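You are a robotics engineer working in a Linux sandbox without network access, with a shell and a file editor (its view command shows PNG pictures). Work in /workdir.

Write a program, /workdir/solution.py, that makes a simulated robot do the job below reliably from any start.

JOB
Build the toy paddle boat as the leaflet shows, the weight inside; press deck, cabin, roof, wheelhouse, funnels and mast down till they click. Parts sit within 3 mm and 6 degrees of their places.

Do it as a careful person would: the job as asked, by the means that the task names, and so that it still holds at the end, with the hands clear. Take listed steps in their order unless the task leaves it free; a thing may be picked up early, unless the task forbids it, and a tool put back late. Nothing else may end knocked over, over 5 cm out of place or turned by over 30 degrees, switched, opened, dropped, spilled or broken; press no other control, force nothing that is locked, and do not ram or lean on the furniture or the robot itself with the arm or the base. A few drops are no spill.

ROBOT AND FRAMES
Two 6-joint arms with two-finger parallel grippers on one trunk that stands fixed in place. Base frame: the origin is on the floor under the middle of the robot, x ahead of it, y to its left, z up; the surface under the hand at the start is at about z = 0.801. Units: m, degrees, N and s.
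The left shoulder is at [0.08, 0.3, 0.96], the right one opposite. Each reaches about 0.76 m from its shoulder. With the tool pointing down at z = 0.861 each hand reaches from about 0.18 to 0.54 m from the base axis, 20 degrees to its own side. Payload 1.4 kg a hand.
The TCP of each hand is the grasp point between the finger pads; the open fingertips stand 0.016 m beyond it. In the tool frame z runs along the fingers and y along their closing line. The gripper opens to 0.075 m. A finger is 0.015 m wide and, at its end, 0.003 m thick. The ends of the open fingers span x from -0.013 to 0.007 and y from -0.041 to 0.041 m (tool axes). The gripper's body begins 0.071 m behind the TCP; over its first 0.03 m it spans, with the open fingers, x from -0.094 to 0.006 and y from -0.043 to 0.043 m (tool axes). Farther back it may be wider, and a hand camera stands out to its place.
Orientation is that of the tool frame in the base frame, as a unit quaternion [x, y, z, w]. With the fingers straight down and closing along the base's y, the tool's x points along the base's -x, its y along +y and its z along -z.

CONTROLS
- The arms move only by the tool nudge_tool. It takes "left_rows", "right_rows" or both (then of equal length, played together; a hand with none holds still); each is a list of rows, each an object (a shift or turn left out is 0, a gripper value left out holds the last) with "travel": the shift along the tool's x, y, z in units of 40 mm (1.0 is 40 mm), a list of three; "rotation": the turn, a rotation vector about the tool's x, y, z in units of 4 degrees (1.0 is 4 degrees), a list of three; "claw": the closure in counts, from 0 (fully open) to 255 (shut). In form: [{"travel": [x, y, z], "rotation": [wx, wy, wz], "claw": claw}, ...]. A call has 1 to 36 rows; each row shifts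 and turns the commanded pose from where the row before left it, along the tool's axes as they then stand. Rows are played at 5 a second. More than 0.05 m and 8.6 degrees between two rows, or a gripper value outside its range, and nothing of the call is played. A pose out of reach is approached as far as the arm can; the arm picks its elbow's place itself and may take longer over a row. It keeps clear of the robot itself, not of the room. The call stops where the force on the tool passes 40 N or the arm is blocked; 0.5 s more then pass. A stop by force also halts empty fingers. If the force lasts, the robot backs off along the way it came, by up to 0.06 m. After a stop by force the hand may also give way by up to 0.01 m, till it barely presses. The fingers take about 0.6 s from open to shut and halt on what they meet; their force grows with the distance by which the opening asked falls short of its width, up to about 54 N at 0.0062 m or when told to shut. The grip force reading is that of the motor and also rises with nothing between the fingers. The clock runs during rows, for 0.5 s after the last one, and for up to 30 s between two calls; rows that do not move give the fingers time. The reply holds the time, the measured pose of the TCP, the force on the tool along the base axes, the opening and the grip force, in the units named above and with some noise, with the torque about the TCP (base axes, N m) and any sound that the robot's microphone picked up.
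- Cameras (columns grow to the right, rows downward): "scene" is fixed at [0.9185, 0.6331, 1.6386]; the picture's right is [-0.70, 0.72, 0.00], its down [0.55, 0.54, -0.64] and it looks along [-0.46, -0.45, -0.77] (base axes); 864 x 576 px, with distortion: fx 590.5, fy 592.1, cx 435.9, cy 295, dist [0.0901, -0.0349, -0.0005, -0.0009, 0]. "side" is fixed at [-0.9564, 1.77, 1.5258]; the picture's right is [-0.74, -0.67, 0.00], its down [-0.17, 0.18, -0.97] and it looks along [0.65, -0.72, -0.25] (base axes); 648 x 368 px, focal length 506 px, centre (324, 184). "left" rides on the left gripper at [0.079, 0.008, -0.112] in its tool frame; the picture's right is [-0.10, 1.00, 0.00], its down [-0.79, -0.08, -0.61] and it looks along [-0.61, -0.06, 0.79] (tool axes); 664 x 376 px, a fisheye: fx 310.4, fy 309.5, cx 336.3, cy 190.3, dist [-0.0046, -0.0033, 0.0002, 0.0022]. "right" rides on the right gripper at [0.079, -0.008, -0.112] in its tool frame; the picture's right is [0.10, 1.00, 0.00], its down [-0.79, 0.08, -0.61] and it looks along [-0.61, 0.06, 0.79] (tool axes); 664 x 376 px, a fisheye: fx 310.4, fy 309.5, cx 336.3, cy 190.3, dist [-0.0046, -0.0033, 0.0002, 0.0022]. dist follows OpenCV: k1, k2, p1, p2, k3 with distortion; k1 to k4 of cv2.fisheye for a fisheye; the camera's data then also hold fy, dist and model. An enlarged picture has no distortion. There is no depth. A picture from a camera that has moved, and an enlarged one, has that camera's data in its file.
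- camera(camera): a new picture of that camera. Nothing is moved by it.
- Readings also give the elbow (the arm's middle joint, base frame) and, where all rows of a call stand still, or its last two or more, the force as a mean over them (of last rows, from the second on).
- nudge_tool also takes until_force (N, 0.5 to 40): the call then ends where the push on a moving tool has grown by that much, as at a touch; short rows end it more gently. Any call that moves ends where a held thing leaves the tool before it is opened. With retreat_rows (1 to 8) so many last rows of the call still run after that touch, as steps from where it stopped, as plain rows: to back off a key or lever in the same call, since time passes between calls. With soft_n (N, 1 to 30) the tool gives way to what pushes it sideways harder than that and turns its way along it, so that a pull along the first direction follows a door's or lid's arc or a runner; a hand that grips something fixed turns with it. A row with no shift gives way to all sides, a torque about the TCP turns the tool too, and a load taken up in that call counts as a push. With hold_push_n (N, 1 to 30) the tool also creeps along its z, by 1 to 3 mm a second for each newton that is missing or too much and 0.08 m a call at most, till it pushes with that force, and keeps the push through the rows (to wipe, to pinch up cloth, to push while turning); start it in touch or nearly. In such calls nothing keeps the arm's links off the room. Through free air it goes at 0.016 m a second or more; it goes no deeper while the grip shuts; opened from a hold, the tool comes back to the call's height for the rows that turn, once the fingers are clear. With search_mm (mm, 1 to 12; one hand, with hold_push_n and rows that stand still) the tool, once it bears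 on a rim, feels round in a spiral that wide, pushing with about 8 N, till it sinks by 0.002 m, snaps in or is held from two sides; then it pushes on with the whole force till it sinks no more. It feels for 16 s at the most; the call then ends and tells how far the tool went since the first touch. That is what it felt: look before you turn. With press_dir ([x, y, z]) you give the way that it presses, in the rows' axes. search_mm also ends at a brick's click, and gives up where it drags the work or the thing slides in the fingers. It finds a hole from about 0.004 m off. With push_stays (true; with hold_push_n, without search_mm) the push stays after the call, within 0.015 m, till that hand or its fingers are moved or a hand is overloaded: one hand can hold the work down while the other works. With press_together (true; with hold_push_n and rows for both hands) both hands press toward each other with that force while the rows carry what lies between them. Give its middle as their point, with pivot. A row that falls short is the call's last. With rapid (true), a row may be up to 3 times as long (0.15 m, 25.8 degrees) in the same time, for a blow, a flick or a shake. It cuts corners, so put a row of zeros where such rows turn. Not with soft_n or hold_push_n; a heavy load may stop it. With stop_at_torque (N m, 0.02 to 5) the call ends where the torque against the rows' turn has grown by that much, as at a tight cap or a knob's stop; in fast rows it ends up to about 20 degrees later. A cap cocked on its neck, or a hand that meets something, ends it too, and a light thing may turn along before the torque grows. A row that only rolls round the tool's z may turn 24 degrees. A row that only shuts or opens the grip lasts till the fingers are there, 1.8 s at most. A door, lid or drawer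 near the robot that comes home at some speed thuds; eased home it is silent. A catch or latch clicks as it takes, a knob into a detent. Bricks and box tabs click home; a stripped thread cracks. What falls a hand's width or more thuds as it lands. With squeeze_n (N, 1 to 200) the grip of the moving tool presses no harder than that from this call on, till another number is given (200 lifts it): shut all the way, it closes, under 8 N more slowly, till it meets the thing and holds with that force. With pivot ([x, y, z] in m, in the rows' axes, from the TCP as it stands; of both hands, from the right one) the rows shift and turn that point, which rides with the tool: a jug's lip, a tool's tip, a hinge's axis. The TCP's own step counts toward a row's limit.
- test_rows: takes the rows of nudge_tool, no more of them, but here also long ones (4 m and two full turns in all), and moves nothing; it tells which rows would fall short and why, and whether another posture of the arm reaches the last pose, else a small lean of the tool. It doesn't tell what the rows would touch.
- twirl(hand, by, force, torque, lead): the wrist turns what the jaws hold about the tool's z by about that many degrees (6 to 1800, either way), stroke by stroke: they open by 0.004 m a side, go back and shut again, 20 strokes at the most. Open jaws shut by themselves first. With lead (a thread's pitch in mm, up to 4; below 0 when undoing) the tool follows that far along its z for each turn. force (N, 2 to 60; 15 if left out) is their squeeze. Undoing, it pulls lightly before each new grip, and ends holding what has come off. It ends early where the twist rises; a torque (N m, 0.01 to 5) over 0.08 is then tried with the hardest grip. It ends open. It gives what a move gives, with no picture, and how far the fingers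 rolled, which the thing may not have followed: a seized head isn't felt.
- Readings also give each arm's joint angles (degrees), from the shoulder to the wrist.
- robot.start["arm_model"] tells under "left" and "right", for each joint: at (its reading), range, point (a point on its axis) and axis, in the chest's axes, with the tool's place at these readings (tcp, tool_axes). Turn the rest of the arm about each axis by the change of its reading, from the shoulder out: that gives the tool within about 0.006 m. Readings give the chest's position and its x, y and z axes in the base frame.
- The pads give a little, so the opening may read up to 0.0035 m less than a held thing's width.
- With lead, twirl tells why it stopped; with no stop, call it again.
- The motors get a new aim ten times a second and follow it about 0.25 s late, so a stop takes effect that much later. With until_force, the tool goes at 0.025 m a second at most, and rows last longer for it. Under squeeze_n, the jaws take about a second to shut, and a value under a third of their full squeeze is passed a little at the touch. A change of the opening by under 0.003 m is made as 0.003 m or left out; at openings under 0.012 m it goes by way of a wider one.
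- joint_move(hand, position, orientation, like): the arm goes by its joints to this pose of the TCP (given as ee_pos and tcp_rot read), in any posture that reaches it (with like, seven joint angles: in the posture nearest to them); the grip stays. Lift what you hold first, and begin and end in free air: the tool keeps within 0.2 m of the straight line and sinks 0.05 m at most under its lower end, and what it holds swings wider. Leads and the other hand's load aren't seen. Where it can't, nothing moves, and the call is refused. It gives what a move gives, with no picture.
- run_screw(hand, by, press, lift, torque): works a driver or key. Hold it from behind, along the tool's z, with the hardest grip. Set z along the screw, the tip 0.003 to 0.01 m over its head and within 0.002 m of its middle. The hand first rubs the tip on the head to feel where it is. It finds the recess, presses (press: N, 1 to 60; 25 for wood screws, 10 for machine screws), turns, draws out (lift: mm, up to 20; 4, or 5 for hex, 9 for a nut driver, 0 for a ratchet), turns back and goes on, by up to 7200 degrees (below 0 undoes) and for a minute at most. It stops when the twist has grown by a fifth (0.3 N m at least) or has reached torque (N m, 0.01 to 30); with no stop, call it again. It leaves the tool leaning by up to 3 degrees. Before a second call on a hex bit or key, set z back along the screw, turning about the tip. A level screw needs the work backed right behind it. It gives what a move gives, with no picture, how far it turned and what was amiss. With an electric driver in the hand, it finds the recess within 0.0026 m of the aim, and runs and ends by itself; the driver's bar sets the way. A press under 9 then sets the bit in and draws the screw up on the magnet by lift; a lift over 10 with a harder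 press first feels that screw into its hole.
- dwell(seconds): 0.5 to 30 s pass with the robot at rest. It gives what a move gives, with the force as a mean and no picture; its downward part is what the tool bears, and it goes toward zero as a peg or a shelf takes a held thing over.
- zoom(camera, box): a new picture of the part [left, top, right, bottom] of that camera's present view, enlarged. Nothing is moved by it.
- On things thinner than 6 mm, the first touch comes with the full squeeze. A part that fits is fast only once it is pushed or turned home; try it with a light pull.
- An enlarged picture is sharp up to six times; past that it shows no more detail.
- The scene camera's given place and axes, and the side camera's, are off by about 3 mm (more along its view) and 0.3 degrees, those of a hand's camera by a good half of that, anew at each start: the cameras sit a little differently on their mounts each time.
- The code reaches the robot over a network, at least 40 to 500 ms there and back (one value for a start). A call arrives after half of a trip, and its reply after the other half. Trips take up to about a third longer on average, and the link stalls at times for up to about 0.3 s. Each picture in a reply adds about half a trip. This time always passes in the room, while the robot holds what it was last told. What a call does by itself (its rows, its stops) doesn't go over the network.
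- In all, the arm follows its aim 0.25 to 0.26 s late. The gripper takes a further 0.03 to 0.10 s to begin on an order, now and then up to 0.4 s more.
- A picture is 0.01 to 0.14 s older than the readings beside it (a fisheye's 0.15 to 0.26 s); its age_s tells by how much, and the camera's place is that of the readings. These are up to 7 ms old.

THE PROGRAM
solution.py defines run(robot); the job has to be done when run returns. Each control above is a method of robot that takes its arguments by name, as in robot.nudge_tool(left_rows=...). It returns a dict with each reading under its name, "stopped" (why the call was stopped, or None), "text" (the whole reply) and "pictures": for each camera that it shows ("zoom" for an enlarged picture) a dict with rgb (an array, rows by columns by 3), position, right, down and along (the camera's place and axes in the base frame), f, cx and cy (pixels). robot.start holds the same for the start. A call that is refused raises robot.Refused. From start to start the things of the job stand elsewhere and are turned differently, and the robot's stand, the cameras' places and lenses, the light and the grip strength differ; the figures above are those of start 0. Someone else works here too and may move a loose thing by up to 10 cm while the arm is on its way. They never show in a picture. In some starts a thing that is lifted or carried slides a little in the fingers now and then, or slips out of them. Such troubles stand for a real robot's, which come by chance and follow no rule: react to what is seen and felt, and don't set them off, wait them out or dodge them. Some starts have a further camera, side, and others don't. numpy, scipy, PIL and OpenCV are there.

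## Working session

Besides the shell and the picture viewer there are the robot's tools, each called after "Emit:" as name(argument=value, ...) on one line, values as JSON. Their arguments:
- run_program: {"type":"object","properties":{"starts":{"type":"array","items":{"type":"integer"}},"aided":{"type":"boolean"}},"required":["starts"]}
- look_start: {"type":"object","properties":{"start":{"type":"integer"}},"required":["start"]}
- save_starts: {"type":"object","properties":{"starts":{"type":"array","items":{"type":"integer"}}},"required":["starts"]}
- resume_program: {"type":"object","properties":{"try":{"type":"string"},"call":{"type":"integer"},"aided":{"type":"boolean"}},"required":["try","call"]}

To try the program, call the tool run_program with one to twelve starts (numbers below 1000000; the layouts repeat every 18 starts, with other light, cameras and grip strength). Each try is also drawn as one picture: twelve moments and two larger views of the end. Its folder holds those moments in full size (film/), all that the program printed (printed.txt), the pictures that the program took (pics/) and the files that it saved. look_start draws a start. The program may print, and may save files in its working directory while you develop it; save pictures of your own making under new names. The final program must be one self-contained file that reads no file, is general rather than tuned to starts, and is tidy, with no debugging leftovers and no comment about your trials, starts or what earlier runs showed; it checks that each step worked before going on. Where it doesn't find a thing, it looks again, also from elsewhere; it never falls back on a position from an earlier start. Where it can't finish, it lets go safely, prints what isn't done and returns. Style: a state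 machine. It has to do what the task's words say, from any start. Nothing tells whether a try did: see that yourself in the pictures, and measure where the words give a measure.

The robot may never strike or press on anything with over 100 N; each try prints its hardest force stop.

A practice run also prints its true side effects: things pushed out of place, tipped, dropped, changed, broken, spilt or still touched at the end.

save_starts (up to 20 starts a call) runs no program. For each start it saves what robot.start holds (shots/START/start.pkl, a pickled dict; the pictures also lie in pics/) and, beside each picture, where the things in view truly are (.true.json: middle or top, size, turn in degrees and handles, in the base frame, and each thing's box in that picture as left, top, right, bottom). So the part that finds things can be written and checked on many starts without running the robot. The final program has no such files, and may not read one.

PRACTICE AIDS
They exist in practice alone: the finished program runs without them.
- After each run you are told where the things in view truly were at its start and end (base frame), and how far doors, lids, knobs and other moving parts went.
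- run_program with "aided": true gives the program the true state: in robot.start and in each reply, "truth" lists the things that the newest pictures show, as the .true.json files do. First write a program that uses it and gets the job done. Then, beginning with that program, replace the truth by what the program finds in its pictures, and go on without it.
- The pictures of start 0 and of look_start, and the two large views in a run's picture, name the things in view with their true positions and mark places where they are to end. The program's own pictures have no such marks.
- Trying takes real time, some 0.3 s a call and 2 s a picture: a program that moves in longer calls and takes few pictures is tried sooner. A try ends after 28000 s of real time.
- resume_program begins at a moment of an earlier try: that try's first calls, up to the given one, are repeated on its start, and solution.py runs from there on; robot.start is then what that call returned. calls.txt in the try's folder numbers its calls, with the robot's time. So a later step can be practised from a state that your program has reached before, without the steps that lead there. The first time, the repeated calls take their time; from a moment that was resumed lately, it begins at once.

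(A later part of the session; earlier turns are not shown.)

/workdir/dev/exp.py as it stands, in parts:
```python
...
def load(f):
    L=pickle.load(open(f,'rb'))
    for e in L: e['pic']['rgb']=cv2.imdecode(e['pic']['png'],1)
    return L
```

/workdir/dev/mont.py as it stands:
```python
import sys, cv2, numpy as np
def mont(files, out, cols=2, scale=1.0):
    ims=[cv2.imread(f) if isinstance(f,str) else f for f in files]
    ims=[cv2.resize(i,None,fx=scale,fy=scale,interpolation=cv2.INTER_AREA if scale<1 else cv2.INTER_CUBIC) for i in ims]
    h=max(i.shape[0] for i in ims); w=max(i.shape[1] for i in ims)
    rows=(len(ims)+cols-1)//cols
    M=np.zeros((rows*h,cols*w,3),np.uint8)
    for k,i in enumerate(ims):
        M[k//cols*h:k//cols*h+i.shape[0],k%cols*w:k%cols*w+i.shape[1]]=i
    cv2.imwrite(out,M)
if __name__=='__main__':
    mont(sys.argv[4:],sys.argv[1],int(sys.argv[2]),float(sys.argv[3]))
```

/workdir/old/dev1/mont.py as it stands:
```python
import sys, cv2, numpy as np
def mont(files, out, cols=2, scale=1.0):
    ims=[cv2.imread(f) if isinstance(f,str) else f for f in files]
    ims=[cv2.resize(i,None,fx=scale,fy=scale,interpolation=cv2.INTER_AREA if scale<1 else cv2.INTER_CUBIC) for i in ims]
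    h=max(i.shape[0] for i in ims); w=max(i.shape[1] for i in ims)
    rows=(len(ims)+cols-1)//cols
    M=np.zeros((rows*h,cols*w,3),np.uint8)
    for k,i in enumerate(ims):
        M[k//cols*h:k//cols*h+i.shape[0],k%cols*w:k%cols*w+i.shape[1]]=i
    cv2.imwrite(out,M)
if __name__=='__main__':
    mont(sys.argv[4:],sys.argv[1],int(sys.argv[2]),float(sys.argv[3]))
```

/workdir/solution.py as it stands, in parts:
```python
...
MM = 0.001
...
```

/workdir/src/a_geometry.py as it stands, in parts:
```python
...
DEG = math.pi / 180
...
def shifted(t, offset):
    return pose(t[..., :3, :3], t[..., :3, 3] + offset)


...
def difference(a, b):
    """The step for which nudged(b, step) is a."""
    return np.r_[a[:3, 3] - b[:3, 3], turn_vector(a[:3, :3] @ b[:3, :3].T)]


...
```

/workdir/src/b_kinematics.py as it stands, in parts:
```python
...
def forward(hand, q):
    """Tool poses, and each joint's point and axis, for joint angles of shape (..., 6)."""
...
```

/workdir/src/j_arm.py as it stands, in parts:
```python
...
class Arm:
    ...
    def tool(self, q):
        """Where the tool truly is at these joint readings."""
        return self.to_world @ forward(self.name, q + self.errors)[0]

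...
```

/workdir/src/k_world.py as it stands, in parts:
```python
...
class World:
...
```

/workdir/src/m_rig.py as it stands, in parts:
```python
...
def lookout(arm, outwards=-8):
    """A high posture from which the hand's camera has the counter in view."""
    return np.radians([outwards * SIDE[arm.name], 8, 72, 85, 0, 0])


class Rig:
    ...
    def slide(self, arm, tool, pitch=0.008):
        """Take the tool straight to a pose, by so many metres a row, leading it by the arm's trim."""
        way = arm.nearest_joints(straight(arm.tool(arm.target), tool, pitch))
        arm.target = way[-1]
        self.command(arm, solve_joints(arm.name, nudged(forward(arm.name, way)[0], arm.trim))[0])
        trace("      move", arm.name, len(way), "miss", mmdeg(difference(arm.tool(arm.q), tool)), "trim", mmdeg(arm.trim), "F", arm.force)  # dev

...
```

```bash
cd /workdir; cat src/c_mesh.py src/i_find.py; cat dev/tracer.py dev/show.py
```

```text
from b_kinematics import *  # build: drop


# ----------------------------------------------------------------------------
# Meshes. A solid is a list of (triangle, paint), in millimetres
# ----------------------------------------------------------------------------

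RED, ORANGE, YELLOW, GREEN, BLUE, WHITE, NAVY, STEEL, MAT, BLACK, BEIGE, OTHER = range(12)
FAR = 0.025


def directions(count):
    """Unit vectors spread evenly over the sphere."""
    k = np.arange(count) + 0.5
    height, angle = 1 - 2 * k / count, k * math.pi * (3 - math.sqrt(5))
    return np.c_[np.sqrt(1 - height**2) * np.cos(angle), np.sqrt(1 - height**2) * np.sin(angle), height]


DIRECTIONS = directions(120)


def circle(radius, at=(0, 0), sides=20):
    angles = (np.arange(sides) + 0.5) * 2 * math.pi / sides
    return np.c_[np.cos(angles), np.sin(angles)] * radius + at


def rectangle(half_x, half_y, corner=0, at=(0, 0)):
    signs = np.array([(1, 1), (-1, 1), (-1, -1), (1, -1)])
    if not corner:
        return signs * (half_x, half_y) + at
    angles = (np.arange(4)[:, None] + np.linspace(0, 1, 5)) * math.pi / 2
    arcs = corner * np.stack([np.cos(angles), np.sin(angles)], -1)
    return (arcs + (signs * (half_x - corner, half_y - corner))[:, None]).reshape(-1, 2) + at


def level(outline, z):
    return np.c_[outline, np.full(len(outline), z)]


def walls(rings, paint):
    """The faces between rings that run anticlockwise; paint is one for all, or one a band."""
    paints = paint if isinstance(paint, list) else [paint] * len(rings)
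    faces = []
    for low, high, band in zip(rings, rings[1:], paints):
        for i in range(len(low)):
            faces += [((low[i - 1], low[i], high[i]), band), ((low[i - 1], high[i], high[i - 1]), band)]
    return faces


def lid(ring, paint, holes=()):
    """A flat convex face that runs anticlockwise seen from outside; a level one may have holes."""
    if not holes:
        return [((ring[0], ring[i], ring[i + 1]), paint) for i in range(1, len(ring) - 1)]
    points = np.vstack([ring, *holes])
    owner = np.concatenate([np.full(len(r), k) for k, r in enumerate([ring, *holes])])
    way = 1 if np.cross(ring[1] - ring[0], ring[2] - ring[1])[2] > 0 else -1
    triangles = [t for t in Delaunay(points[:, :2]).simplices if not 0 < owner[t].min() == owner[t].max()]
    return [(points[t[::way]], paint) for t in triangles]


def loft(rings, paint):
    bottom, top = (paint[0], paint[-1]) if isinstance(paint, list) else (paint, paint)
    return walls(rings, paint) + lid(rings[0][::-1], bottom) + lid(rings[-1], top)


def prism(outline, low, high, paint):
    return loft([level(outline, low), level(outline, high)], paint)


def rounds(profile, at=(0, 0), sides=20):
    return [level(circle(radius, at, sides), z) for radius, z in profile]


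def moved(solid, about=(0, 0, 0), by=(0, 0, 0)):
    """The solid turned by a rotation vector in degrees, then shifted."""
    t = pose(turn(np.radians(about)), by)
    return [(apply(t, triangle), paint) for triangle, paint in solid]


def sideways(outline, low, high, paint):
    """A prism with its outline in the x-z plane, from y = low to y = high."""
    return moved(prism(np.array(outline, float), -high, -low, paint), (90, 0, 0))


class Shape:
    """A painted mesh with points along its edges and over its faces. A filler is a rough solid without edges."""

    def __init__(self, *solids, fillers=(), spacing=1.5):
        self.solids, self.fillers = solids, fillers
        vertices, triangles, paints, self.pieces = [], [], [], []
        for solid in (*solids, *fillers):
            numbers, first = {}, len(vertices)
            for triangle, paint in solid:
                keys = [tuple(corner) for corner in np.round(triangle, 4).tolist()]
                if len(set(keys)) < 3:
                    continue
                for key, corner in zip(keys, triangle):
                    if key not in numbers:
                        numbers[key] = len(vertices)
                        vertices.append(corner)
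                triangles.append([numbers[key] for key in keys])
                paints.append(paint)
            self.pieces.append(np.array(vertices[first:]) * MM)
        self.vertices = np.array(vertices, float) * MM
        self.triangles, self.paints = np.array(triangles), np.array(paints)
        a, b, c = self.vertices[self.triangles.T]
        crossed = np.cross(b - a, c - a)
        self.normals, self.areas = unit(crossed), np.linalg.norm(crossed, axis=1) / 2
        self.offsets = (self.normals * a).sum(1)
        self.centre = (self.vertices.min(0) + self.vertices.max(0)) / 2
        self.radius = np.linalg.norm(self.vertices - self.centre, axis=1).max()
        self.corners = self.vertices[ConvexHull(self.vertices).vertices]
        self._sample_edges(spacing * MM, sum(map(len, self.pieces[:len(solids)])))

    def _sample_edges(self, spacing, first_filler):
        beside = {}
        for face, (i, j, k) in enumerate(self.triangles.tolist()):
            for edge in ((i, j), (j, k), (k, i)):
                beside.setdefault((min(edge), max(edge)), []).append(face)
        ends = np.array(list(beside))
        faces = np.array([(f[0], f[-1]) for f in beside.values()])
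        flatness = (self.normals[faces[:, 0]] * self.normals[faces[:, 1]]).sum(1)
        sharp = (flatness < 0.85) | (faces[:, 0] == faces[:, 1]) | (np.ptp(self.paints[faces], axis=1) > 0)
        runs = self.vertices[ends[:, 1]] - self.vertices[ends[:, 0]]
        lengths = np.linalg.norm(runs, axis=1)
        counts = np.ceil(lengths / spacing).astype(int) * (sharp | (flatness < 0.9999)) * (ends[:, 0] < first_filler)
        edge = np.repeat(np.arange(len(ends)), counts)
        along = np.concatenate([(np.arange(n) + 0.5) / n for n in counts])
        self.edge_points = self.vertices[ends[edge, 0]] + runs[edge] * along[:, None]
        self.edge_runs = runs[edge] / counts[edge, None]
        self.edge_faces, self.edge_sharp = faces[edge], sharp[edge]
        self.edge_ends, self.edge_along = ends[edge], along  # build: drop

    def scatter(self, count):
        """Points spread evenly over the faces, and the face of each."""
        k = np.arange(count) + 0.5
        face = np.searchsorted(np.cumsum(self.areas), k / count * self.areas.sum())
        u, v = np.sqrt(k * 0.7548777 % 1), k * 0.5698403 % 1
        shares = np.c_[1 - u, u * (1 - v), u * v]
        return (self.vertices[self.triangles[face]] * shares[..., None]).sum(1), face

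    @cached_property
    def skin(self):
        """Points over the faces and along the sharp edges, dense enough to keep a finger off."""
        return np.vstack([self.scatter(int(self.areas.sum() / (6 * MM) ** 2))[0], self.edge_points[self.edge_sharp][::2]])

    @cached_property
    def patches(self):
        """Points of equal area with their paints, and how much of each shows from each of DIRECTIONS."""
        points, faces = self.scatter(300)
        shown = np.maximum(DIRECTIONS @ self.normals[faces].T, 0)
        for eye, row in zip(self.centre + 8 * self.radius * DIRECTIONS, shown):
            row[row > 0] *= self.cast(eye, points[row > 0] - eye)[0] > 0.9998
        return points, self.paints[faces], shown * self.areas.sum() / len(points)

    @cached_property
    def planes(self):
        """The planes round each piece's convex hull, one piece after the other, and where each piece begins."""
        planes = [np.unique(ConvexHull(piece).equations.round(5), axis=0) for piece in self.pieces]
        return np.vstack(planes).astype(np.float32), np.cumsum([0] + [len(p) for p in planes[:-1]])

    def gap(self, points):
        """Roughly how far the nearest of the points is from the shape; below zero inside it."""
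        low, high = self.corners.min(0) - FAR, self.corners.max(0) + FAR
        points = points[((points > low) & (points < high)).all(1)].astype(np.float32)
        planes, starts = self.planes
        heights = planes[:, :3] @ points.T + planes[:, 3:]
        return float(min(piece.max(0).min(initial=FAR) for piece in np.split(heights, starts[1:])))

    def cast(self, origin, rays):
        """For each ray from the origin: how many of its lengths away it meets the mesh, and on which face."""
        depth, face = np.full(len(rays), np.inf), np.zeros(len(rays), int)
        towards = self.centre - origin
        near = np.arange(len(rays))
        if length(towards) > self.radius:
            near = np.flatnonzero(unit(rays) @ towards > math.sqrt(towards @ towards - self.radius**2))
        if not len(near):
            return depth, face
        corners = self.vertices[self.triangles] - origin
        volume = (corners[:, 0] * self.normals).sum(1) * 2 * self.areas
        front = np.flatnonzero(volume < -1e-14)
        corners = corners[front]
        dual = np.cross(corners[:, [1, 2, 0]], corners[:, [2, 0, 1]]) / volume[front, None, None]
        aimed = np.ascontiguousarray(rays[near].T, np.float32)
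        sides = dual.astype(np.float32)
        hit, ray = np.nonzero((sides[:, 0] @ aimed >= 0) & (sides[:, 1] @ aimed >= 0) & (sides[:, 2] @ aimed >= 0))
        ray = near[ray]
        reach = 1 / np.maximum((dual.sum(1)[hit] * rays[ray]).sum(1), 1e-9)
        far_first = np.argsort(-reach)
        depth[ray[far_first]], face[ray[far_first]] = reach[far_first], front[hit[far_first]]
        return depth, face
from h_kit import *  # build: drop


# ----------------------------------------------------------------------------
# Finding the board and the parts
# ----------------------------------------------------------------------------

RANDOM = np.random.default_rng(0)
LYING, LEANING = spread([3, 3, 0.3], [0.5, 0.5, 8]), spread(3, 8)


def grid(*axes):
    return np.stack(np.meshgrid(*axes, indexing="ij"), -1)


def cover(views, shape, poses):
    """For each pose: by how much the shape's paints outweigh the ground where it would show, and how large it would show."""
    points, paints, shown = shape.patches
    points = apply(poses, points)
    gain, size = np.zeros((2, len(poses)))
    for view in views:
        codes, ground, is_open, depth = view.sample(points)
        towards = ((view.eye - points.mean(1))[:, None] @ poses[:, :3, :3])[:, 0]
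        weight = shown[np.argmax(towards @ DIRECTIONS.T, 1)] * is_open / depth**2
        gain += (weight * (LIKENESS[paints, codes] - ground)).sum(1)
        size += weight.sum(1)
    return gain, size


def climb(score, start, middle, sigma, rounds=6, count=50):
    """The best-scoring pose near the start, by drawing turns about the middle and shifts ever closer to the best ones."""
    pivot, mean, best = pose(position=middle), np.zeros(6), np.zeros(6)
    for _ in range(rounds):
        steps = np.vstack([best, mean, mean + RANDOM.normal(size=(count, 6)) * sigma])
        poses = nudged(start @ pivot, steps) @ inverse(pivot)
        scores = score(poses)
        order = np.argsort(-scores)[:count // 6]
        best, mean, sigma = steps[order[0]], steps[order].mean(0), 0.6 * steps[order].std(0) + 0.3 * sigma
    return poses[order[0]], scores[order[0]]


def find_board(views, board):
    """The board's rough pose, from where the views show its mat; None if they show too little of it."""
    cells = grid(np.arange(0.1, 0.85, 0.015), np.arange(-0.9, 0.9, 0.015), [0.81]).reshape(-1, 3)
    votes = np.zeros(len(cells))
    for view in views:
        view.mask(board, [])
        codes, _, is_open, _ = view.sample(cells)
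        votes += is_open * (LIKENESS[MAT, codes] - 0.5 * LIKENESS[OTHER, codes])
    if (votes > 0).sum() < 150:
        return None

    def score(poses):
        return (abs(apply(inverse(poses), cells)[..., :2]) < BOARD_HALF * MM).all(-1) @ votes

    return climb(score, pose(position=np.median(cells[votes > 0], 0)), np.zeros(3), spread([30, 90, 0], [0, 0, 8]), 12, 80)[0]


def ground_height(spots):
    """The height of the board or the counter at places given in the board's axes."""
    return np.where((abs(spots[..., :2]) < BOARD_HALF * MM).all(-1), 0, -BOARD_THICKNESS * MM)


def likely_spots(kind, views, board, most):
    """Places on and round the board, in its axes, where the views show patches of the kind's paints."""
    pitch, radius = 3 * MM, kind.shape.radius
    cells = grid(np.arange(-0.135, 0.2, pitch), np.arange(-0.56, 0.56, pitch), [apply(kind.rests[0], kind.shape.centre)[2]])[:, :, 0]
    shares, weights = np.zeros((len(kind.paints), *cells.shape[:2])), 3.0
    for view in views:
        codes, ground, is_open, depth = view.sample(apply(board.pose, cells))
        shares += is_open / depth**3 * np.maximum(LIKENESS[kind.paints][:, codes] - ground, 0)
        weights += is_open / depth**3
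    behind = cells[..., 0] - BOARD_HALF[0] * MM
    shares *= ((behind < 0) | (abs(cells[..., 1]) > LEAFLET_HALF * MM)) / weights * np.clip(1 - behind / 0.09, 0, 1)
    patches = [cv2.GaussianBlur(share, (0, 0), 0.3 * radius / pitch) - 1.2 * cv2.blur(share, (int(3.5 * radius / pitch),) * 2)
               for share in shares]
    votes = np.sqrt(np.maximum(patches, 0)).sum(0) ** 2
    spots, least = [], max(0.03, 0.2 * votes.max())
    while len(spots) < most and votes.max() > least:
        spots.append(cells[np.unravel_index(votes.argmax(), votes.shape)])
        votes[np.linalg.norm(cells - spots[-1], axis=-1) < 1.3 * radius] = 0
    return spots


@dataclass
class Sighting:
    """A pose for a part: how free its fit was, how usual such a pose is and how well it shows (both up to 1)."""
    pose: np.ndarray
    sigma: np.ndarray
    odds: float
    quality: float


def examine(kind, views, where, bodies, sigma, odds=1.0):
    """Fit a part's edges from a rough pose, the cameras giving a little."""
    body, belief = Frame(where, shape=kind.shape), Belief()
    for view in views[1:]:
        belief.reset(view.frame, spread(1, 0.03))
    cameras = belief.save()
    belief.reset(body, sigma)
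    edges = agreement(fit(belief, views, [body], bodies + [body]), body)
    gain, size = cover(views, kind.shape, body.local[None])
    belief.restore(cameras)
    paints = max(gain[0], 0) / (0.7 * size[0] + 1e-4)
    return Sighting(body.local, sigma, odds, odds * edges * (0.5 + 0.5 * paints))


def best_views(views, point, radius, most=3):
    """The views that show the room round a point largest."""
    def size(view):
        _, _, is_open, depth = view.sample(point + 0.6 * radius * DIRECTIONS)
        return is_open.mean() ** 2 * view.focal / depth.mean()

    ranked = sorted(views, key=size, reverse=True)[:most]
    return [view for view in ranked if size(view) > 0.3 * size(ranked[0])]


def sightings_at(kind, views, base, bodies):
    """The poses in which a part of this kind may lie near the origin of the base, on its x-y plane."""
    shape, guesses, sightings = kind.shape, [], []
    reach = min(0.3 * shape.radius, 10 * MM)
    steps = grid([-reach, 0, reach], [-reach, 0, reach], [0], [0], [0], np.arange(0, 360, 30) * DEG).reshape(-1, 6)

    def score(poses):
        return cover(views, shape, poses)[0]

    for number, rest in enumerate(kind.rests):
        poses = nudged(base, steps) @ rest
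        scores = score(poses)
        for _ in range(1 if kind.is_round and abs(rest[2, 2]) > 0.9 else 2):
            best = scores.argmax()
            where, gain = climb(score, poses[best], shape.centre, np.array([reach / 2, reach / 2, 0, 0, 0, 12 * DEG]), 4, 36)
            guesses.append((gain, where, 0.9 if number else 1))
            scores[abs(wrap(steps[:, 5] - steps[best, 5])) < 70 * DEG] = -np.inf
    least = max(0.7 * max(guess[0] for guess in guesses), 1e-5)
    sightings = [examine(kind, views, where, bodies, LYING, odds) for gain, where, odds in guesses if gain > least]
    sightings.sort(key=lambda sighting: -sighting.quality)
    if sightings and 0.12 < sightings[0].quality < 0.7:
        for sighting in sightings[:2]:
            where = climb(score, sighting.pose, shape.centre, spread(3, min(15, 0.4 / shape.radius)), 8)[0]
            sightings.append(examine(kind, views, where, bodies, LEANING, 0.85 * sighting.odds))
    return sightings


def find_part(kind, views, board, bodies):
    """The best sighting of a loose part of this kind among what the known bodies leave unexplained, or None."""
    for view in views:
        view.mask(board, [body for body in bodies if body is not board])
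    sightings = []
    for spot in likely_spots(kind, views, board, 6):
        base = board.pose @ pose(position=np.r_[spot[:2], ground_height(spot)])
        near = best_views(views, apply(board.pose, spot), kind.shape.radius)
        close = [body for body in bodies if length(body.centre - base[:3, 3]) < body.shape.radius + kind.shape.radius + 0.06]
        sightings += sightings_at(kind, near, base, close)
        if any(sighting.quality > 0.6 for sighting in sightings):
            break
    return max(sightings, key=lambda sighting: sighting.quality, default=None)
# ---- development tracing ----
import sys, time, pickle, traceback, os
np.set_printoptions(precision=1, suppress=True, linewidth=200)
TR = dict(n=0, calls=0, clock=0, out=None, truth={})
def trace(*a):
    print('%4.0f c%d p%d' % (TR['clock'], TR['calls'], TR['n']), *[' '.join(str(x).replace('array', '').replace('np.float64', '').split()) if i else x for i, x in enumerate(a)], file=TR['out'], flush=True)
def mmdeg(d): return np.r_[d[:3] / MM, d[3:] / DEG]
def nm(b): return b.kind.name.split()[-1][:7] if isinstance(b, Part) else 'board' if b.shape.radius > .3 else 'finger'
def trace_look(world, views, edges):
    for view in views:
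        TR['n'] += 1
        im = view.rgb[:, :, ::-1].copy()
        for o in edges:
            if o.view is view:
                for p, a in zip(o.place()[0], o.agreement()):
                    cv2.circle(im, tuple((np.clip(p, -99, 999) * 16).astype(int).tolist()), 14, (0, 255, 0) if a > .5 else (255, 255, 0) if a > .2 else (255, 0, 255), -1, cv2.LINE_AA, 4)
        cv2.putText(im, str(TR['n']), (5, 25), 0, .9, (255, 255, 255), 2)
        cv2.imwrite('o%03d.jpg' % TR['n'], im)
    bodies = list(dict.fromkeys(o.body for o in edges))
    trace('   look', ' '.join('%s %.2f/%d' % (nm(b), agreement(edges, b), showing(edges, b)) for b in bodies))
    pickle.dump(dict(n=TR['n'], views=[dict(pose=v.frame.pose, f=v.focal, middle=v.middle, call=v.call, arm=v.arm_name) for v in views], board=world.board.pose,
                     parts=[(p.kind.name, p.pose if world.knows(p) else None, p.done, any(p is a.held for a in world.arms)) for p in world.parts],
                     arms=[dict(q=a.q, hand=a.hand.pose, width=a.width, base=a.base.local, offsets=a.offsets.local, play=a.play.local, camera=a.camera.local) for a in world.arms], truth=dict(TR['truth'])), TR['log'])
    TR['log'].flush()
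class Spy:
    def __init__(s, robot): s.robot, s.start, s.Refused = robot, robot.start, robot.Refused
    def __getattr__(s, name):
        def call(**kw):
            r = getattr(s.robot, name)(**kw); TR['calls'] += 1; TR['clock'] = r.get('clock', TR['clock'])
            for t in r.get('truth') or []: TR['truth'][t['name']] = t
            if name != 'zoom':
                extra = [l for l in r['text'].splitlines() if not l.startswith(('left_', 'right_', 'chest', 'clock')) and 'joints allow' not in l]
                if extra or r['stopped']: trace('      TEXT', extra, r['stopped'])
            return r
        return call
plain_run = run
def run(robot):
    TR['out'], TR['log'] = open('out.txt', 'w'), open('looks.pkl', 'wb')
    pickle.dump({k: v for k, v in robot.start.items() if k != 'pictures'}, open('start.pkl', 'wb'))
    try: plain_run(Spy(robot))
    except Exception: trace(traceback.format_exc()); print(traceback.format_exc()[-300:])
    trace('cpu %.0f' % time.process_time())
"""show.py run start cols scale n n n ..."""
import sys,glob
from mont import mont
d=glob.glob('/workdir/runs/%03d_start%s'%(int(sys.argv[1]),sys.argv[2]))[0]
mont([d+'/o%03d.jpg'%int(i) for i in sys.argv[5:]],'/workdir/v/a.png',int(sys.argv[3]),float(sys.argv[4]))
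```

```bash
cd /workdir; cut -c1-170 runs/012_start4/out.txt | tail -62 | head -56; cd dev; timeout 60 python show.py 12 4 2 0.7 24 25 26 27
```

```text
  64 c23 p11   spot mast ('0.03', ([-92.3, 506.7, -8. ]), ([-0., 0., 1.]))
  64 c23 p11     aim right [-19.2 22.8 81.3 78.8 26.7 92.7] of 146
  68 c25 p12    look board 0.75/92 hull 0.69/79 weight 0.49/26 deck 0.70/52 ring 0.56/53 wheel 0.60/25 cabin 0.69/111 roof 0.70/39 wheelho 0.51/37 funnel 0.74/39
  68 c25 p12   spot mast ('0.29', ([123. , 125.3, 10.7]), ([ 0.9, 0.4, -0.1]))
  68 c25 p12     aim right [ -9.6 36.4 60.7 77.7 -30.6 -81.6] of 115
  76 c27 p12    amiss [('funnel', (0.39))]
  76 c27 p13    look board 0.70/102 roof 0.59/56 funnel 0.66/105 funnel 0.40/103
  76 c27 p13   spot mast ('0.70', ([ -40.4, -370.8, 0.2]), ([-0., 0., 1.]))
  76 c27 p13 CHOOSE weight
  76 c27 p13 FETCH weight
  80 c28 p13       opening 36.0 35.7
  80 c28 p13     travel left [ 4.4 -1.4 127.7 35.1 1.2 3. ] shortfall 0.0
  85 c30 p14    look board 0.78/48 weight 0.63/181 deck 0.97/59
  88 c31 p14       move left 3 miss [ 0.7 -0.6 1.3 0.1 -0.1 -0. ] trim [0. 0. 0. 0. 0. 0.] F [ 3.8 -0.5 0.2]
  89 c32 p14       move left 3 miss [ 0.5 -0.1 0.7 -0. -0.2 0.1] trim [-0.5 0.6 -1.1 -0.1 0.1 0. ] F [-0.8 0.4 0.6]
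  89 c33 p15    look board 0.71/20 weight 0.61/189 deck 0.94/23
  92 c34 p15       move left 2 miss [ 0.3 0.4 0.6 -0.1 -0.5 0.2] trim [-1. 0.6 -1.7 -0.1 0.3 -0.1] F [ 0. -0.5 1.3]
  93 c35 p15       move left 2 miss [-1.4 0.1 -1.6 0. 0.5 -0.1] trim [-1.2 0.3 -2.3 -0. 0.7 -0.2] F [-1.1 -0.1 0.6]
  93 c35 p15   grasp miss [-1.8 -0.3 -1.2 0.1 -0.5 -0.2]
  95 c36 p15       opening 0.0 19.5
  97 c37 p15       move left 5 miss [-4.4 -0.5 -5.6 -0.2 0.9 -0.1] trim [-0. 0.3 -0.9 -0.1 0.3 -0.1] F [-0.3 -0.5 -1.2]
  97 c37 p15 FIT weight
  97 c37 p15     travel left [-45.9 48.8 50.7 64.9 -9.4 -42.4] shortfall 0.0
 101 c38 p15     aim right [ 8.5 -26.2 135. 30.6 31. -0.2] of 33
 108 c41 p15    amiss [('weight', (0.42))]
 108 c41 p17    look board 0.79/74 hull 0.79/148 weight 0.41/323 ring 0.68/192 wheelho 0.71/212 deck 0.90/61
 111 c42 p17       move left 2 miss [-1.1 2.2 -5.5 0.9 0.7 0.2] trim [0. 0. 0. 0. 0. 0.] F [ 2.9 -2.6 -0.7]
 113 c43 p17       move left 2 miss [-0.3 0.3 -3. 0.4 0.3 0. ] trim [ 0.8 -1.7 4.7 -0.7 -0.5 -0.2] F [ 1.2 0.1 -1.3]
 113 c45 p17    amiss [('weight', (0.41))]
 113 c45 p19    look board 0.55/7 hull 0.97/100 weight 0.40/319 deck 0.60/20
 113 c45 p19   in hand [-1.4 -0. -2. 0.6 -0.2 -0.4]
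 116 c46 p19       move left 1 miss [-0.9 -0.3 0.1 -0. -0.2 -0.1] trim [ 1. -1.9 7.2 -1.1 -0.8 -0.2] F [ 0.5 -0.3 -0.5]
 117 c47 p19       move left 1 miss [ 0.3 1. 0.1 -0.1 -0.2 0.2] trim [ 1.8 -1.6 7.1 -1. -0.6 -0.1] F [-0.4 0.2 -1.6]
 117 c49 p19    amiss [('weight', (0.39))]
 117 c49 p21    look board 0.54/7 hull 0.90/103 weight 0.39/322 deck 0.59/18
 117 c49 p21   above [ 0.2 0.4 3.4 0. -0.4 0. ]
 120 c50 p21       move left 1 miss [ 0.3 -0.7 3.9 -0.2 -0.3 0.1] trim [ 1.5 -2.5 7. -0.9 -0.4 -0.3] F [-2.2 0.9 -1.5]
 122 c51 p21       move left 5 miss [-0.4 -0.4 4.6 -0.1 -0.1 -0.1] trim [ 1.5 -2.5 7. -0.9 -0.4 -0.3] F [ 0.2 0.2 -1.3]
 122 c51 p21   down [-0.3 -0.4 11.6 -0.1 -0.1 -0.1]
 122 c51 p21   AGAIN
 124 c52 p21       move left 5 miss [ 0.2 -1.4 4. -0.5 -0.5 -0.2] trim [ 1.5 -2.5 7. -0.9 -0.4 -0.3] F [ 0.4 -0.7 -2.4]
 126 c53 p21       move left 2 miss [ 0.3 -1.7 4. -0.3 -0.3 -0.3] trim [ 1.5 -2.5 7. -0.9 -0.4 -0.3] F [ 0.3 -0.2 -1. ]
 127 c54 p21       move left 2 miss [-1.5 1.8 -3.7 0.3 0.4 -0.1] trim [ 1.3 -1.2 3.7 -0.7 -0.2 -0.1] F [-4.2 4.6 -2.6]
 127 c56 p21    amiss [('weight', (0.41))]
 127 c56 p23    look board 0.49/7 hull 0.99/99 weight 0.41/321 deck 0.64/21
 127 c56 p23   in hand [-1.4 0. -2.1 0.5 -0.2 -0.3]
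 130 c57 p23       move left 1 miss [ 0.3 -1.3 1.6 -0.3 -0.1 -0.2] trim [ 2.4 -2.6 6.8 -1. -0.5 0. ] F [ 0. -0.7 -1.7]
 132 c58 p23       move left 1 miss [ 0.1 -0.5 2.3 -0. -0.1 0.1] trim [ 2.2 -1.6 5.4 -0.7 -0.4 0.2] F [-1. -0.2 -1.8]
 132 c60 p23    amiss [('weight', (0.39))]
 132 c60 p25    look board 0.55/7 hull 0.92/103 weight 0.40/322 deck 0.59/19
 132 c60 p25   above [ 0.6 -0.4 5.6 0. -0. -0.1]
 134 c61 p25       move left 1 miss [-0.5 -0.1 -0.8 0.2 0.1 -0.1] trim [ 2.1 -1.2 3.5 -0.7 -0.3 0.1] F [ 0.9 0. -0.6]
 137 c62 p25       move left 5 miss [-0.2 -0.7 0.6 -0. -0.1 -0.2] trim [ 2.1 -1.2 3.5 -0.7 -0.3 0.1] F [ 0.6 -0.9 -0.3]
 137 c62 p25   down [-0.1 -0.7 7.6 -0. -0.1 -0.2]
 138 c63 p25       opening 36.0 35.49999999999999
 140 c64 p25       move left 6 miss [-0.4 -2.2 -2.8 -0. -0.1 0.3] trim [ 2.1 -1.2 3.5 -0.7 -0.3 0.1] F [-1.1 0.2 -1. ]
```

View /workdir/v/a.png

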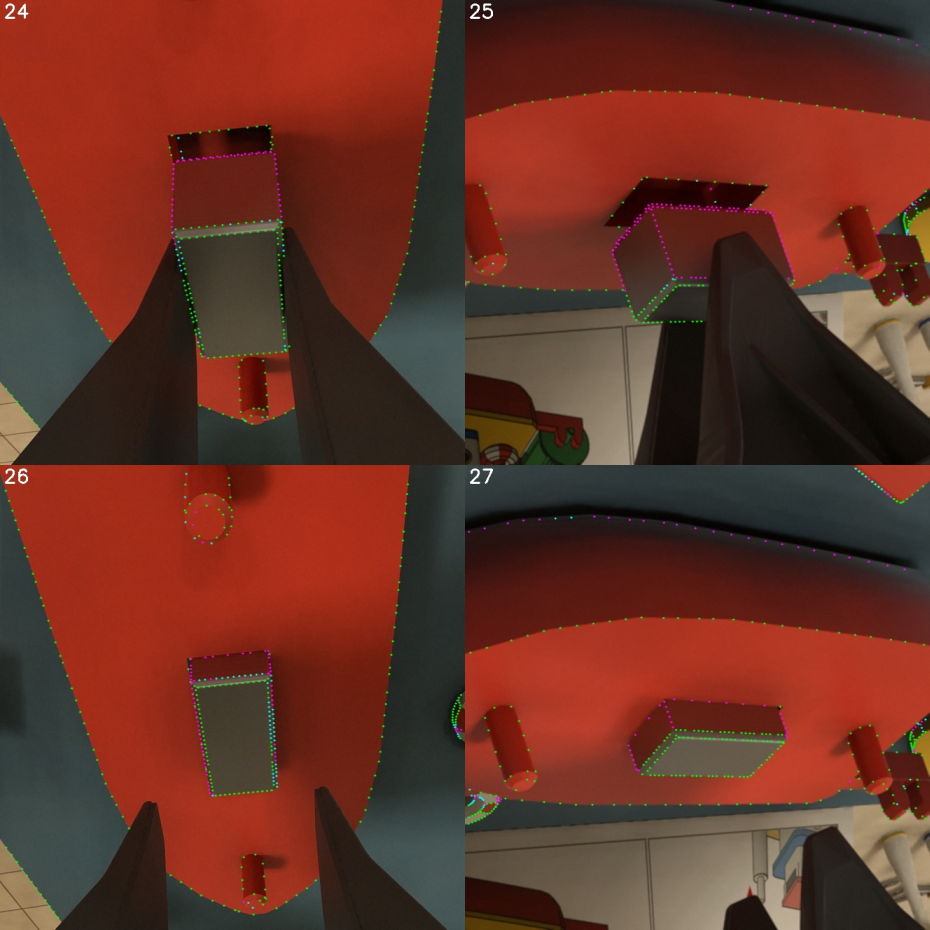

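```bash
cd /workdir; ls runs/012_start4 | grep -v '^o0'; ls runs/012_start4/film | head -30; cat dev/truth.py | head -40
```

```text
calls.txt
film
film.png
looks.pkl
out.txt
pics
printed.txt
solution.py
start.pkl
00_0s.png
01_17s.png
02_25s.png
03_49s.png
04_64s.png
05_76s.png
06_91s.png
07_97s.png
08_114s.png
09_127s.png
10_135s.png
11_152s.png
import numpy as np, math
KEY={'boat hull':'hull','metal weight':'weight','paddle wheel':'paddle wheel','green flag':'flag','life ring':'life ring','boat deck':'deck','boat cabin':'cabin','cabin roof':'roof','boat wheelhouse':'wheelhouse','orange funnel':'funnel','boat mast':'mast'}
def align(A,B):
    a,b=A-A.mean(0),B-B.mean(0); t=math.atan2((a[:,0]*b[:,1]-a[:,1]*b[:,0]).sum(),(a[:,:2]*b[:,:2]).sum()); R=np.array([[math.cos(t),-math.sin(t),0],[math.sin(t),math.cos(t),0],[0,0,1]])
    return R,B.mean(0)-R@A.mean(0),t
def compare(parts,truth):
    T=[min((t for t in truth if KEY.get(t['name'])==p.kind.name),key=lambda t:np.linalg.norm(t['centre']-p.centre),default=None) for p in parts]
    parts,T=zip(*[(p,t) for p,t in zip(parts,T) if t])
    A=np.array([p.centre for p in parts]); B=np.array([t['centre'] for t in T]); ok=np.linalg.norm(A-B-np.median(A-B,0),axis=1)<.02
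    R,d,yaw=align(A[ok],B[ok]); out={}
    for p,t in zip(parts,T):
        per=360/p.kind.folds; y=(math.degrees(math.atan2(p.pose[1,0],p.pose[0,0])+yaw)-t['yaw']+per/2)%per-per/2
        tilt=math.degrees(math.acos(np.clip(p.pose[2,2],-1,1)))
        out[p]=(np.linalg.norm(R@p.centre+d-t['centre'])*1000,0 if p.kind.is_round or t['tilt']>50 else y,0 if p.kind.name=='paddle wheel' else tilt-t['tilt'])
    return out
```

```bash
cd /workdir; cat dev/build.py; cat dev/ed.py; cat > /tmp/x1.py <<'EOF'
def plain_run(robot):
    world = World(robot.start); rig = Rig(robot, world); log = []
    for arm, qs in zip(world.arms, ([[-45.9, 44, 50.7, 69, -9.4, -42.4], [-20, 10, 110, 55, 5, 20]], [[35, 27, 87.7, 52, -12, -47.3], [25, 40, 95, 5, 20, 60]])):
        for q in np.radians(qs):
            top = shifted(arm.tool(q), Z * (1.0 - arm.tool(q)[2, 3]))
            for pitch, step in ((6, 5), (2.6, 5), (1.3, 5), (0.7, 5), (1.3, 2.5)):
                rig.slide(arm, top, 0.02)
                for k in range(1, 10):
                    rig.slide(arm, shifted(top, -Z * (5 + k * step) * MM), pitch * MM)
                    log.append((arm.name, tuple(q), pitch, step, arm.aim, arm.q))
        rig.slide(arm, arm.tool(lookout(arm, 30)), 0.03)
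    pickle.dump(log, open('lag.pkl', 'wb'))
EOF
python dev/build.py dev "$(cat /tmp/x1.py)"
```

```text
"""build.py [dev]: concatenate src/*.py to solution.py; dev keeps the lines marked '# dev'"""
import sys,glob,re
dev='dev' in sys.argv[1:]
out=open('/workdir/src/_head.txt').read()
for f in sorted(glob.glob('/workdir/src/[a-z]_*.py')):
    out+=''.join(l for l in open(f) if '# build: drop' not in l and (dev or not l.rstrip().endswith('# dev')))
out=re.sub(r'\n{4,}','\n\n\n',out)
if dev: out+='\n\n'+open('/workdir/dev/tracer.py').read()+''.join('\n'+a for a in sys.argv[2:])+'\n'
open('/workdir/solution.py','w').write(out)
compile(out,'solution.py','exec'); print(len(out.splitlines()),'lines')
def sub(p,*pairs):
    p=p if p.startswith('/') else '/workdir/src/'+p; s=open(p).read()
    for a,b in zip(pairs[::2],pairs[1::2]):
        if a not in s: print('NOT FOUND',p,a[:70])
        s=s.replace(a,b)
    open(p,'w').write(s)
def between(p,a,b,new):
    p=p if p.startswith('/') else '/workdir/src/'+p; s=open(p).read(); i=s.index(a); j=s.index(b,i) if b else len(s)
    open(p,'w').write(s[:i]+new+s[j:])
2053 lines
```

Emit:
run_program(starts=[4,5], aided=true)

```text
start 4: the program ran to its end; ended at 425 s after 206 calls; force stops 0; side effects: none; picture: runs/013_start4/film.png
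truly, at the start (base frame, m): boat hull middle [0.415, -0.04, 0.839], turned -88.0 degrees; metal weight middle [0.356, 0.322, 0.823], turned -172.0 degrees; paddle wheel middle [0.347, 0.182, 0.834], turned -83.0 degrees; green flag middle [0.304, 0.119, 0.82], turned -169.0 degrees; life ring middle [0.506, -0.082, 0.817], turned 93.0 degrees; boat deck middle [0.447, 0.187, 0.821], turned -83.0 degrees; boat cabin middle [0.486, -0.279, 0.829], turned 172.0 degrees; cabin roof middle [0.513, -0.434, 0.826], turned -140.0 degrees; boat wheelhouse middle [0.319, -0.058, 0.827], turned 75.0 degrees; orange funnel middle [0.388, -0.446, 0.821], turned 37.0 degrees; orange funnel middle [0.436, -0.504, 0.821], turned 11.0 degrees; boat mast middle [0.432, -0.471, 0.852], turned -83.0 degrees; tweezers middle [0.556, 0.295, 0.807], turned -3.0 degrees; spare toothbrush head middle [0.555, 0.219, 0.842], turned -83.0 degrees; pacifier middle [0.542, 0.404, 0.827], turned -83.0 degrees; spare toothbrush head middle [0.558, 0.189, 0.842], turned -83.0 degrees
truly, at the end (base frame, m): boat hull middle [0.415, -0.04, 0.839], turned -88.0 degrees; metal weight middle [0.356, 0.322, 0.823], turned -172.0 degrees; paddle wheel middle [0.347, 0.182, 0.834], turned -83.0 degrees; green flag middle [0.304, 0.119, 0.82], turned -169.0 degrees; life ring middle [0.506, -0.082, 0.817], turned 93.0 degrees; boat deck middle [0.447, 0.187, 0.821], turned -83.0 degrees; boat cabin middle [0.486, -0.279, 0.829], turned 172.0 degrees; cabin roof middle [0.513, -0.434, 0.826], turned -140.0 degrees; boat wheelhouse middle [0.319, -0.058, 0.827], turned 75.0 degrees; orange funnel middle [0.388, -0.446, 0.821], turned 37.0 degrees; orange funnel middle [0.436, -0.504, 0.821], turned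 11.0 degrees; boat mast middle [0.432, -0.471, 0.852], turned -83.0 degrees; pacifier middle [0.542, 0.404, 0.827], turned -83.0 degrees; dental retainer middle [0.545, 0.496, 0.809], turned -63.0 degrees; dabber dish middle [0.636, -0.361, 0.894], slid to -0.0 (shut 0.0, open 0.004); bangle middle [0.548, 0.606, 0.81], turned -83.0 degrees
truly, parts that move: dabber dish slides from 0 (shut) to 4 (open) mm: -0 at the start, -0 to -0 on the way, -0 at the end; nail care drawer slides from 0 (shut) to 425 (open) mm: 0 at the start, 0 to 0 on the way, 0 at the end; roller set switch turns from -11 (shut) to 11 (open) degrees: -11 at the start, -11 to -11 on the way, -11 at the end

start 5: the program ran to its end; ended at 352 s after 206 calls; force stops 0; side effects: none; picture: runs/013_start5/film.png
truly, at the start (base frame, m): boat hull middle [0.347, -0.153, 0.831], turned -57.0 degrees; metal weight middle [0.321, 0.093, 0.814], turned 52.0 degrees; paddle wheel middle [0.327, 0.156, 0.825], turned -93.0 degrees; green flag middle [0.385, 0.278, 0.812], turned 51.0 degrees; life ring middle [0.396, 0.008, 0.808], turned -173.0 degrees; boat deck middle [0.426, 0.144, 0.813], turned -93.0 degrees; boat cabin middle [0.394, -0.352, 0.82], turned -48.0 degrees; cabin roof middle [0.362, -0.539, 0.817], turned -102.0 degrees; boat wheelhouse middle [0.31, 0.003, 0.818], turned -115.0 degrees; orange funnel middle [0.251, -0.435, 0.813], turned -70.0 degrees; orange funnel middle [0.263, -0.517, 0.813], turned 4.0 degrees; boat mast middle [0.298, -0.502, 0.844], turned -93.0 degrees; dabber dish middle [0.518, -0.428, 0.885], slid to -0.0 (shut 0.0, open 0.004); boat work board middle [0.357, -0.134, 0.804], turned -93.0 degrees; polish remover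 dabber middle [0.518, -0.428, 0.837], turned -93.0 degrees; pacifier middle [0.558, 0.341, 0.818], turned -93.0 degrees
truly, at the end (base frame, m): boat hull middle [0.347, -0.153, 0.831], turned -57.0 degrees; metal weight middle [0.321, 0.093, 0.814], turned 52.0 degrees; paddle wheel middle [0.327, 0.156, 0.825], turned -93.0 degrees; green flag middle [0.385, 0.278, 0.812], turned 51.0 degrees; life ring middle [0.396, 0.008, 0.808], turned -173.0 degrees; boat deck middle [0.426, 0.144, 0.813], turned -93.0 degrees; boat cabin middle [0.394, -0.352, 0.82], turned -48.0 degrees; cabin roof middle [0.362, -0.539, 0.817], turned -102.0 degrees; boat wheelhouse middle [0.31, 0.003, 0.818], turned -115.0 degrees; orange funnel middle [0.251, -0.435, 0.813], turned -70.0 degrees; orange funnel middle [0.263, -0.517, 0.813], turned 4.0 degrees; boat mast middle [0.298, -0.502, 0.844], turned -93.0 degrees; dabber dish middle [0.518, -0.428, 0.885], slid to -0.0 (shut 0.0, open 0.004); polish remover dabber middle [0.518, -0.428, 0.837], turned -93.0 degrees; gel pot lid middle [0.512, -0.538, 0.822], turned -93.0 degrees; gel polish pot middle [0.512, -0.538, 0.806], turned -93.0 degrees
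truly, parts that move: dabber dish slides from 0 (shut) to 4 (open) mm: -0 at the start, -0 to -0 on the way, -0 at the end; roller set switch turns from -11 (shut) to 11 (open) degrees: -11 at the start, -11 to -11 on the way, -11 at the end; roller set lid turns from 0 (shut) to 92 (open) degrees: -0 at the start, -0 to -0 on the way, -0 at the end
```

```bash
cd /workdir/dev; cat > t20.py <<'EOF'
import sys,pickle; sys.path.insert(0,'../src')
from b_kinematics import *
np.set_printoptions(precision=1,suppress=True,linewidth=200)
import itertools as it
for s in (4,5):
    log=pickle.load(open(f'../runs/013_start{s}/lag.pkl','rb'))
    for key,g in it.groupby(log,key=lambda r:r[:4]):
        g=list(g); L=np.array([difference(*forward(key[0],[r[5],r[4]])[0])[:3]/MM for r in g])[2:]
        print(s,key[0][0],'%4.0f'%(key[1][2]/DEG),key[2:], 'mean',L.mean(0),'rms step',np.sqrt((np.diff(L,axis=0)**2).mean(0)),'max lat %.1f'%np.linalg.norm(np.diff(L,axis=0)[:,:2],axis=1).max())
EOF
timeout 60 python t20.py
```

```text
4 l   51 (6, 5) mean [-3.1 -0.9 -3.6] rms step [0.8 0.8 0.9] max lat 1.9
4 l   51 (2.6, 5) mean [-3.  -0.2 -4. ] rms step [0.7 0.7 0.4] max lat 1.6
4 l   51 (1.3, 5) mean [-2.9 -0.5 -4.3] rms step [0.8 0.6 0.6] max lat 1.6
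4 l   51 (0.7, 5) mean [-1.9 -1.2 -5.8] rms step [0.8 0.5 1. ] max lat 1.2
4 l   51 (1.3, 2.5) mean [ 0.5 -3.1 -6.1] rms step [1.5 1.3 0.8] max lat 3.4
4 l  110 (6, 5) mean [ 0.9 -1.9  0.4] rms step [0.7 0.4 1.2] max lat 1.3
4 l  110 (2.6, 5) mean [ 1.1 -1.4 -0.7] rms step [0.7 0.4 1. ] max lat 1.5
4 l  110 (1.3, 5) mean [ 2.  -1.9  1.2] rms step [0.5 0.4 0.6] max lat 0.9
4 l  110 (0.7, 5) mean [ 0.7 -1.   0.2] rms step [0.9 0.6 0.7] max lat 1.8
4 l  110 (1.3, 2.5) mean [ 0.4 -0.2  1.4] rms step [0.5 0.3 0.8] max lat 0.9
4 r   88 (6, 5) mean [-0.7  0.1 -2.4] rms step [0.2 0.3 0.9] max lat 0.4
4 r   88 (2.6, 5) mean [-1.3 -0.3 -1.7] rms step [0.5 0.5 0.4] max lat 0.9
4 r   88 (1.3, 5) mean [-1.3  0.8 -2.6] rms step [0.4 0.4 1. ] max lat 0.9
4 r   88 (0.7, 5) mean [-1.4  2.2 -1.9] rms step [0.3 0.4 0.8] max lat 0.7
4 r   88 (1.3, 2.5) mean [-1.5  3.1 -2.7] rms step [0.3 0.3 0.8] max lat 0.6
4 r   95 (6, 5) mean [-1.7  3.6  2.2] rms step [0.6 0.3 0.7] max lat 1.4
4 r   95 (2.6, 5) mean [-1.7  3.7 -2.1] rms step [0.5 0.3 1.4] max lat 1.0
4 r   95 (1.3, 5) mean [-1.   3.1 -0.9] rms step [0.5 0.6 1.3] max lat 1.5
4 r   95 (0.7, 5) mean [-2.3  2.2 -2.8] rms step [0.7 0.5 1.5] max lat 1.3
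4 r   95 (1.3, 2.5) mean [-3.4  1.8 -1.2] rms step [0.6 0.8 0.8] max lat 1.4
5 l   51 (6, 5) mean [-1.3  0.9 -3.6] rms step [0.5 0.5 1. ] max lat 1.0
5 l   51 (2.6, 5) mean [-1.5  0.9 -3.4] rms step [0.3 0.3 0.5] max lat 0.6
5 l   51 (1.3, 5) mean [-1.9  0.8 -4. ] rms step [0.2 0.5 0.7] max lat 0.9
5 l   51 (0.7, 5) mean [-1.1 -0.8 -5.2] rms step [0.9 0.2 1. ] max lat 1.7
5 l   51 (1.3, 2.5) mean [ 0.9 -0.7 -6.1] rms step [0.5 0.4 0.4] max lat 0.9
5 l  110 (6, 5) mean [ 1.2 -0.9 -0.8] rms step [0.7 0.3 0.7] max lat 1.3
5 l  110 (2.6, 5) mean [ 0.8 -1.6 -0.6] rms step [0.4 0.2 0.3] max lat 0.7
5 l  110 (1.3, 5) mean [ 1.6 -2.1  0.9] rms step [0.5 0.4 1.2] max lat 0.9
5 l  110 (0.7, 5) mean [ 0.6 -0.7  0.3] rms step [0.4 0.4 0.8] max lat 0.9
5 l  110 (1.3, 2.5) mean [ 0.5 -0.2  2.3] rms step [0.5 0.3 0.5] max lat 0.9
5 r   88 (6, 5) mean [-1.3 -0.2 -2.4] rms step [0.6 0.5 0.6] max lat 1.2
5 r   88 (2.6, 5) mean [-1.2 -0.1 -3.2] rms step [0.4 0.4 0.9] max lat 0.8
5 r   88 (1.3, 5) mean [-1.4  0.3 -2.3] rms step [0.6 0.3 0.8] max lat 1.1
5 r   88 (0.7, 5) mean [-1.4  1.9 -2. ] rms step [0.5 0.4 0.5] max lat 1.0
5 r   88 (1.3, 2.5) mean [-1.5  3.  -1.1] rms step [0.4 0.4 0.9] max lat 0.8
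5 r   95 (6, 5) mean [-0.5  3.6  4.4] rms step [1.2 1.  2.4] max lat 2.5
5 r   95 (2.6, 5) mean [-1.7  3.2  1.1] rms step [0.9 0.3 0.6] max lat 2.2
5 r   95 (1.3, 5) mean [-1.4  3.4 -0.6] rms step [0.6 0.4 1.3] max lat 1.1
5 r   95 (0.7, 5) mean [-3.   3.2 -2.3] rms step [0.8 0.4 1.5] max lat 1.3
5 r   95 (1.3, 2.5) mean [-4.   3.2 -1. ] rms step [0.3 0.2 1.1] max lat 0.6
```

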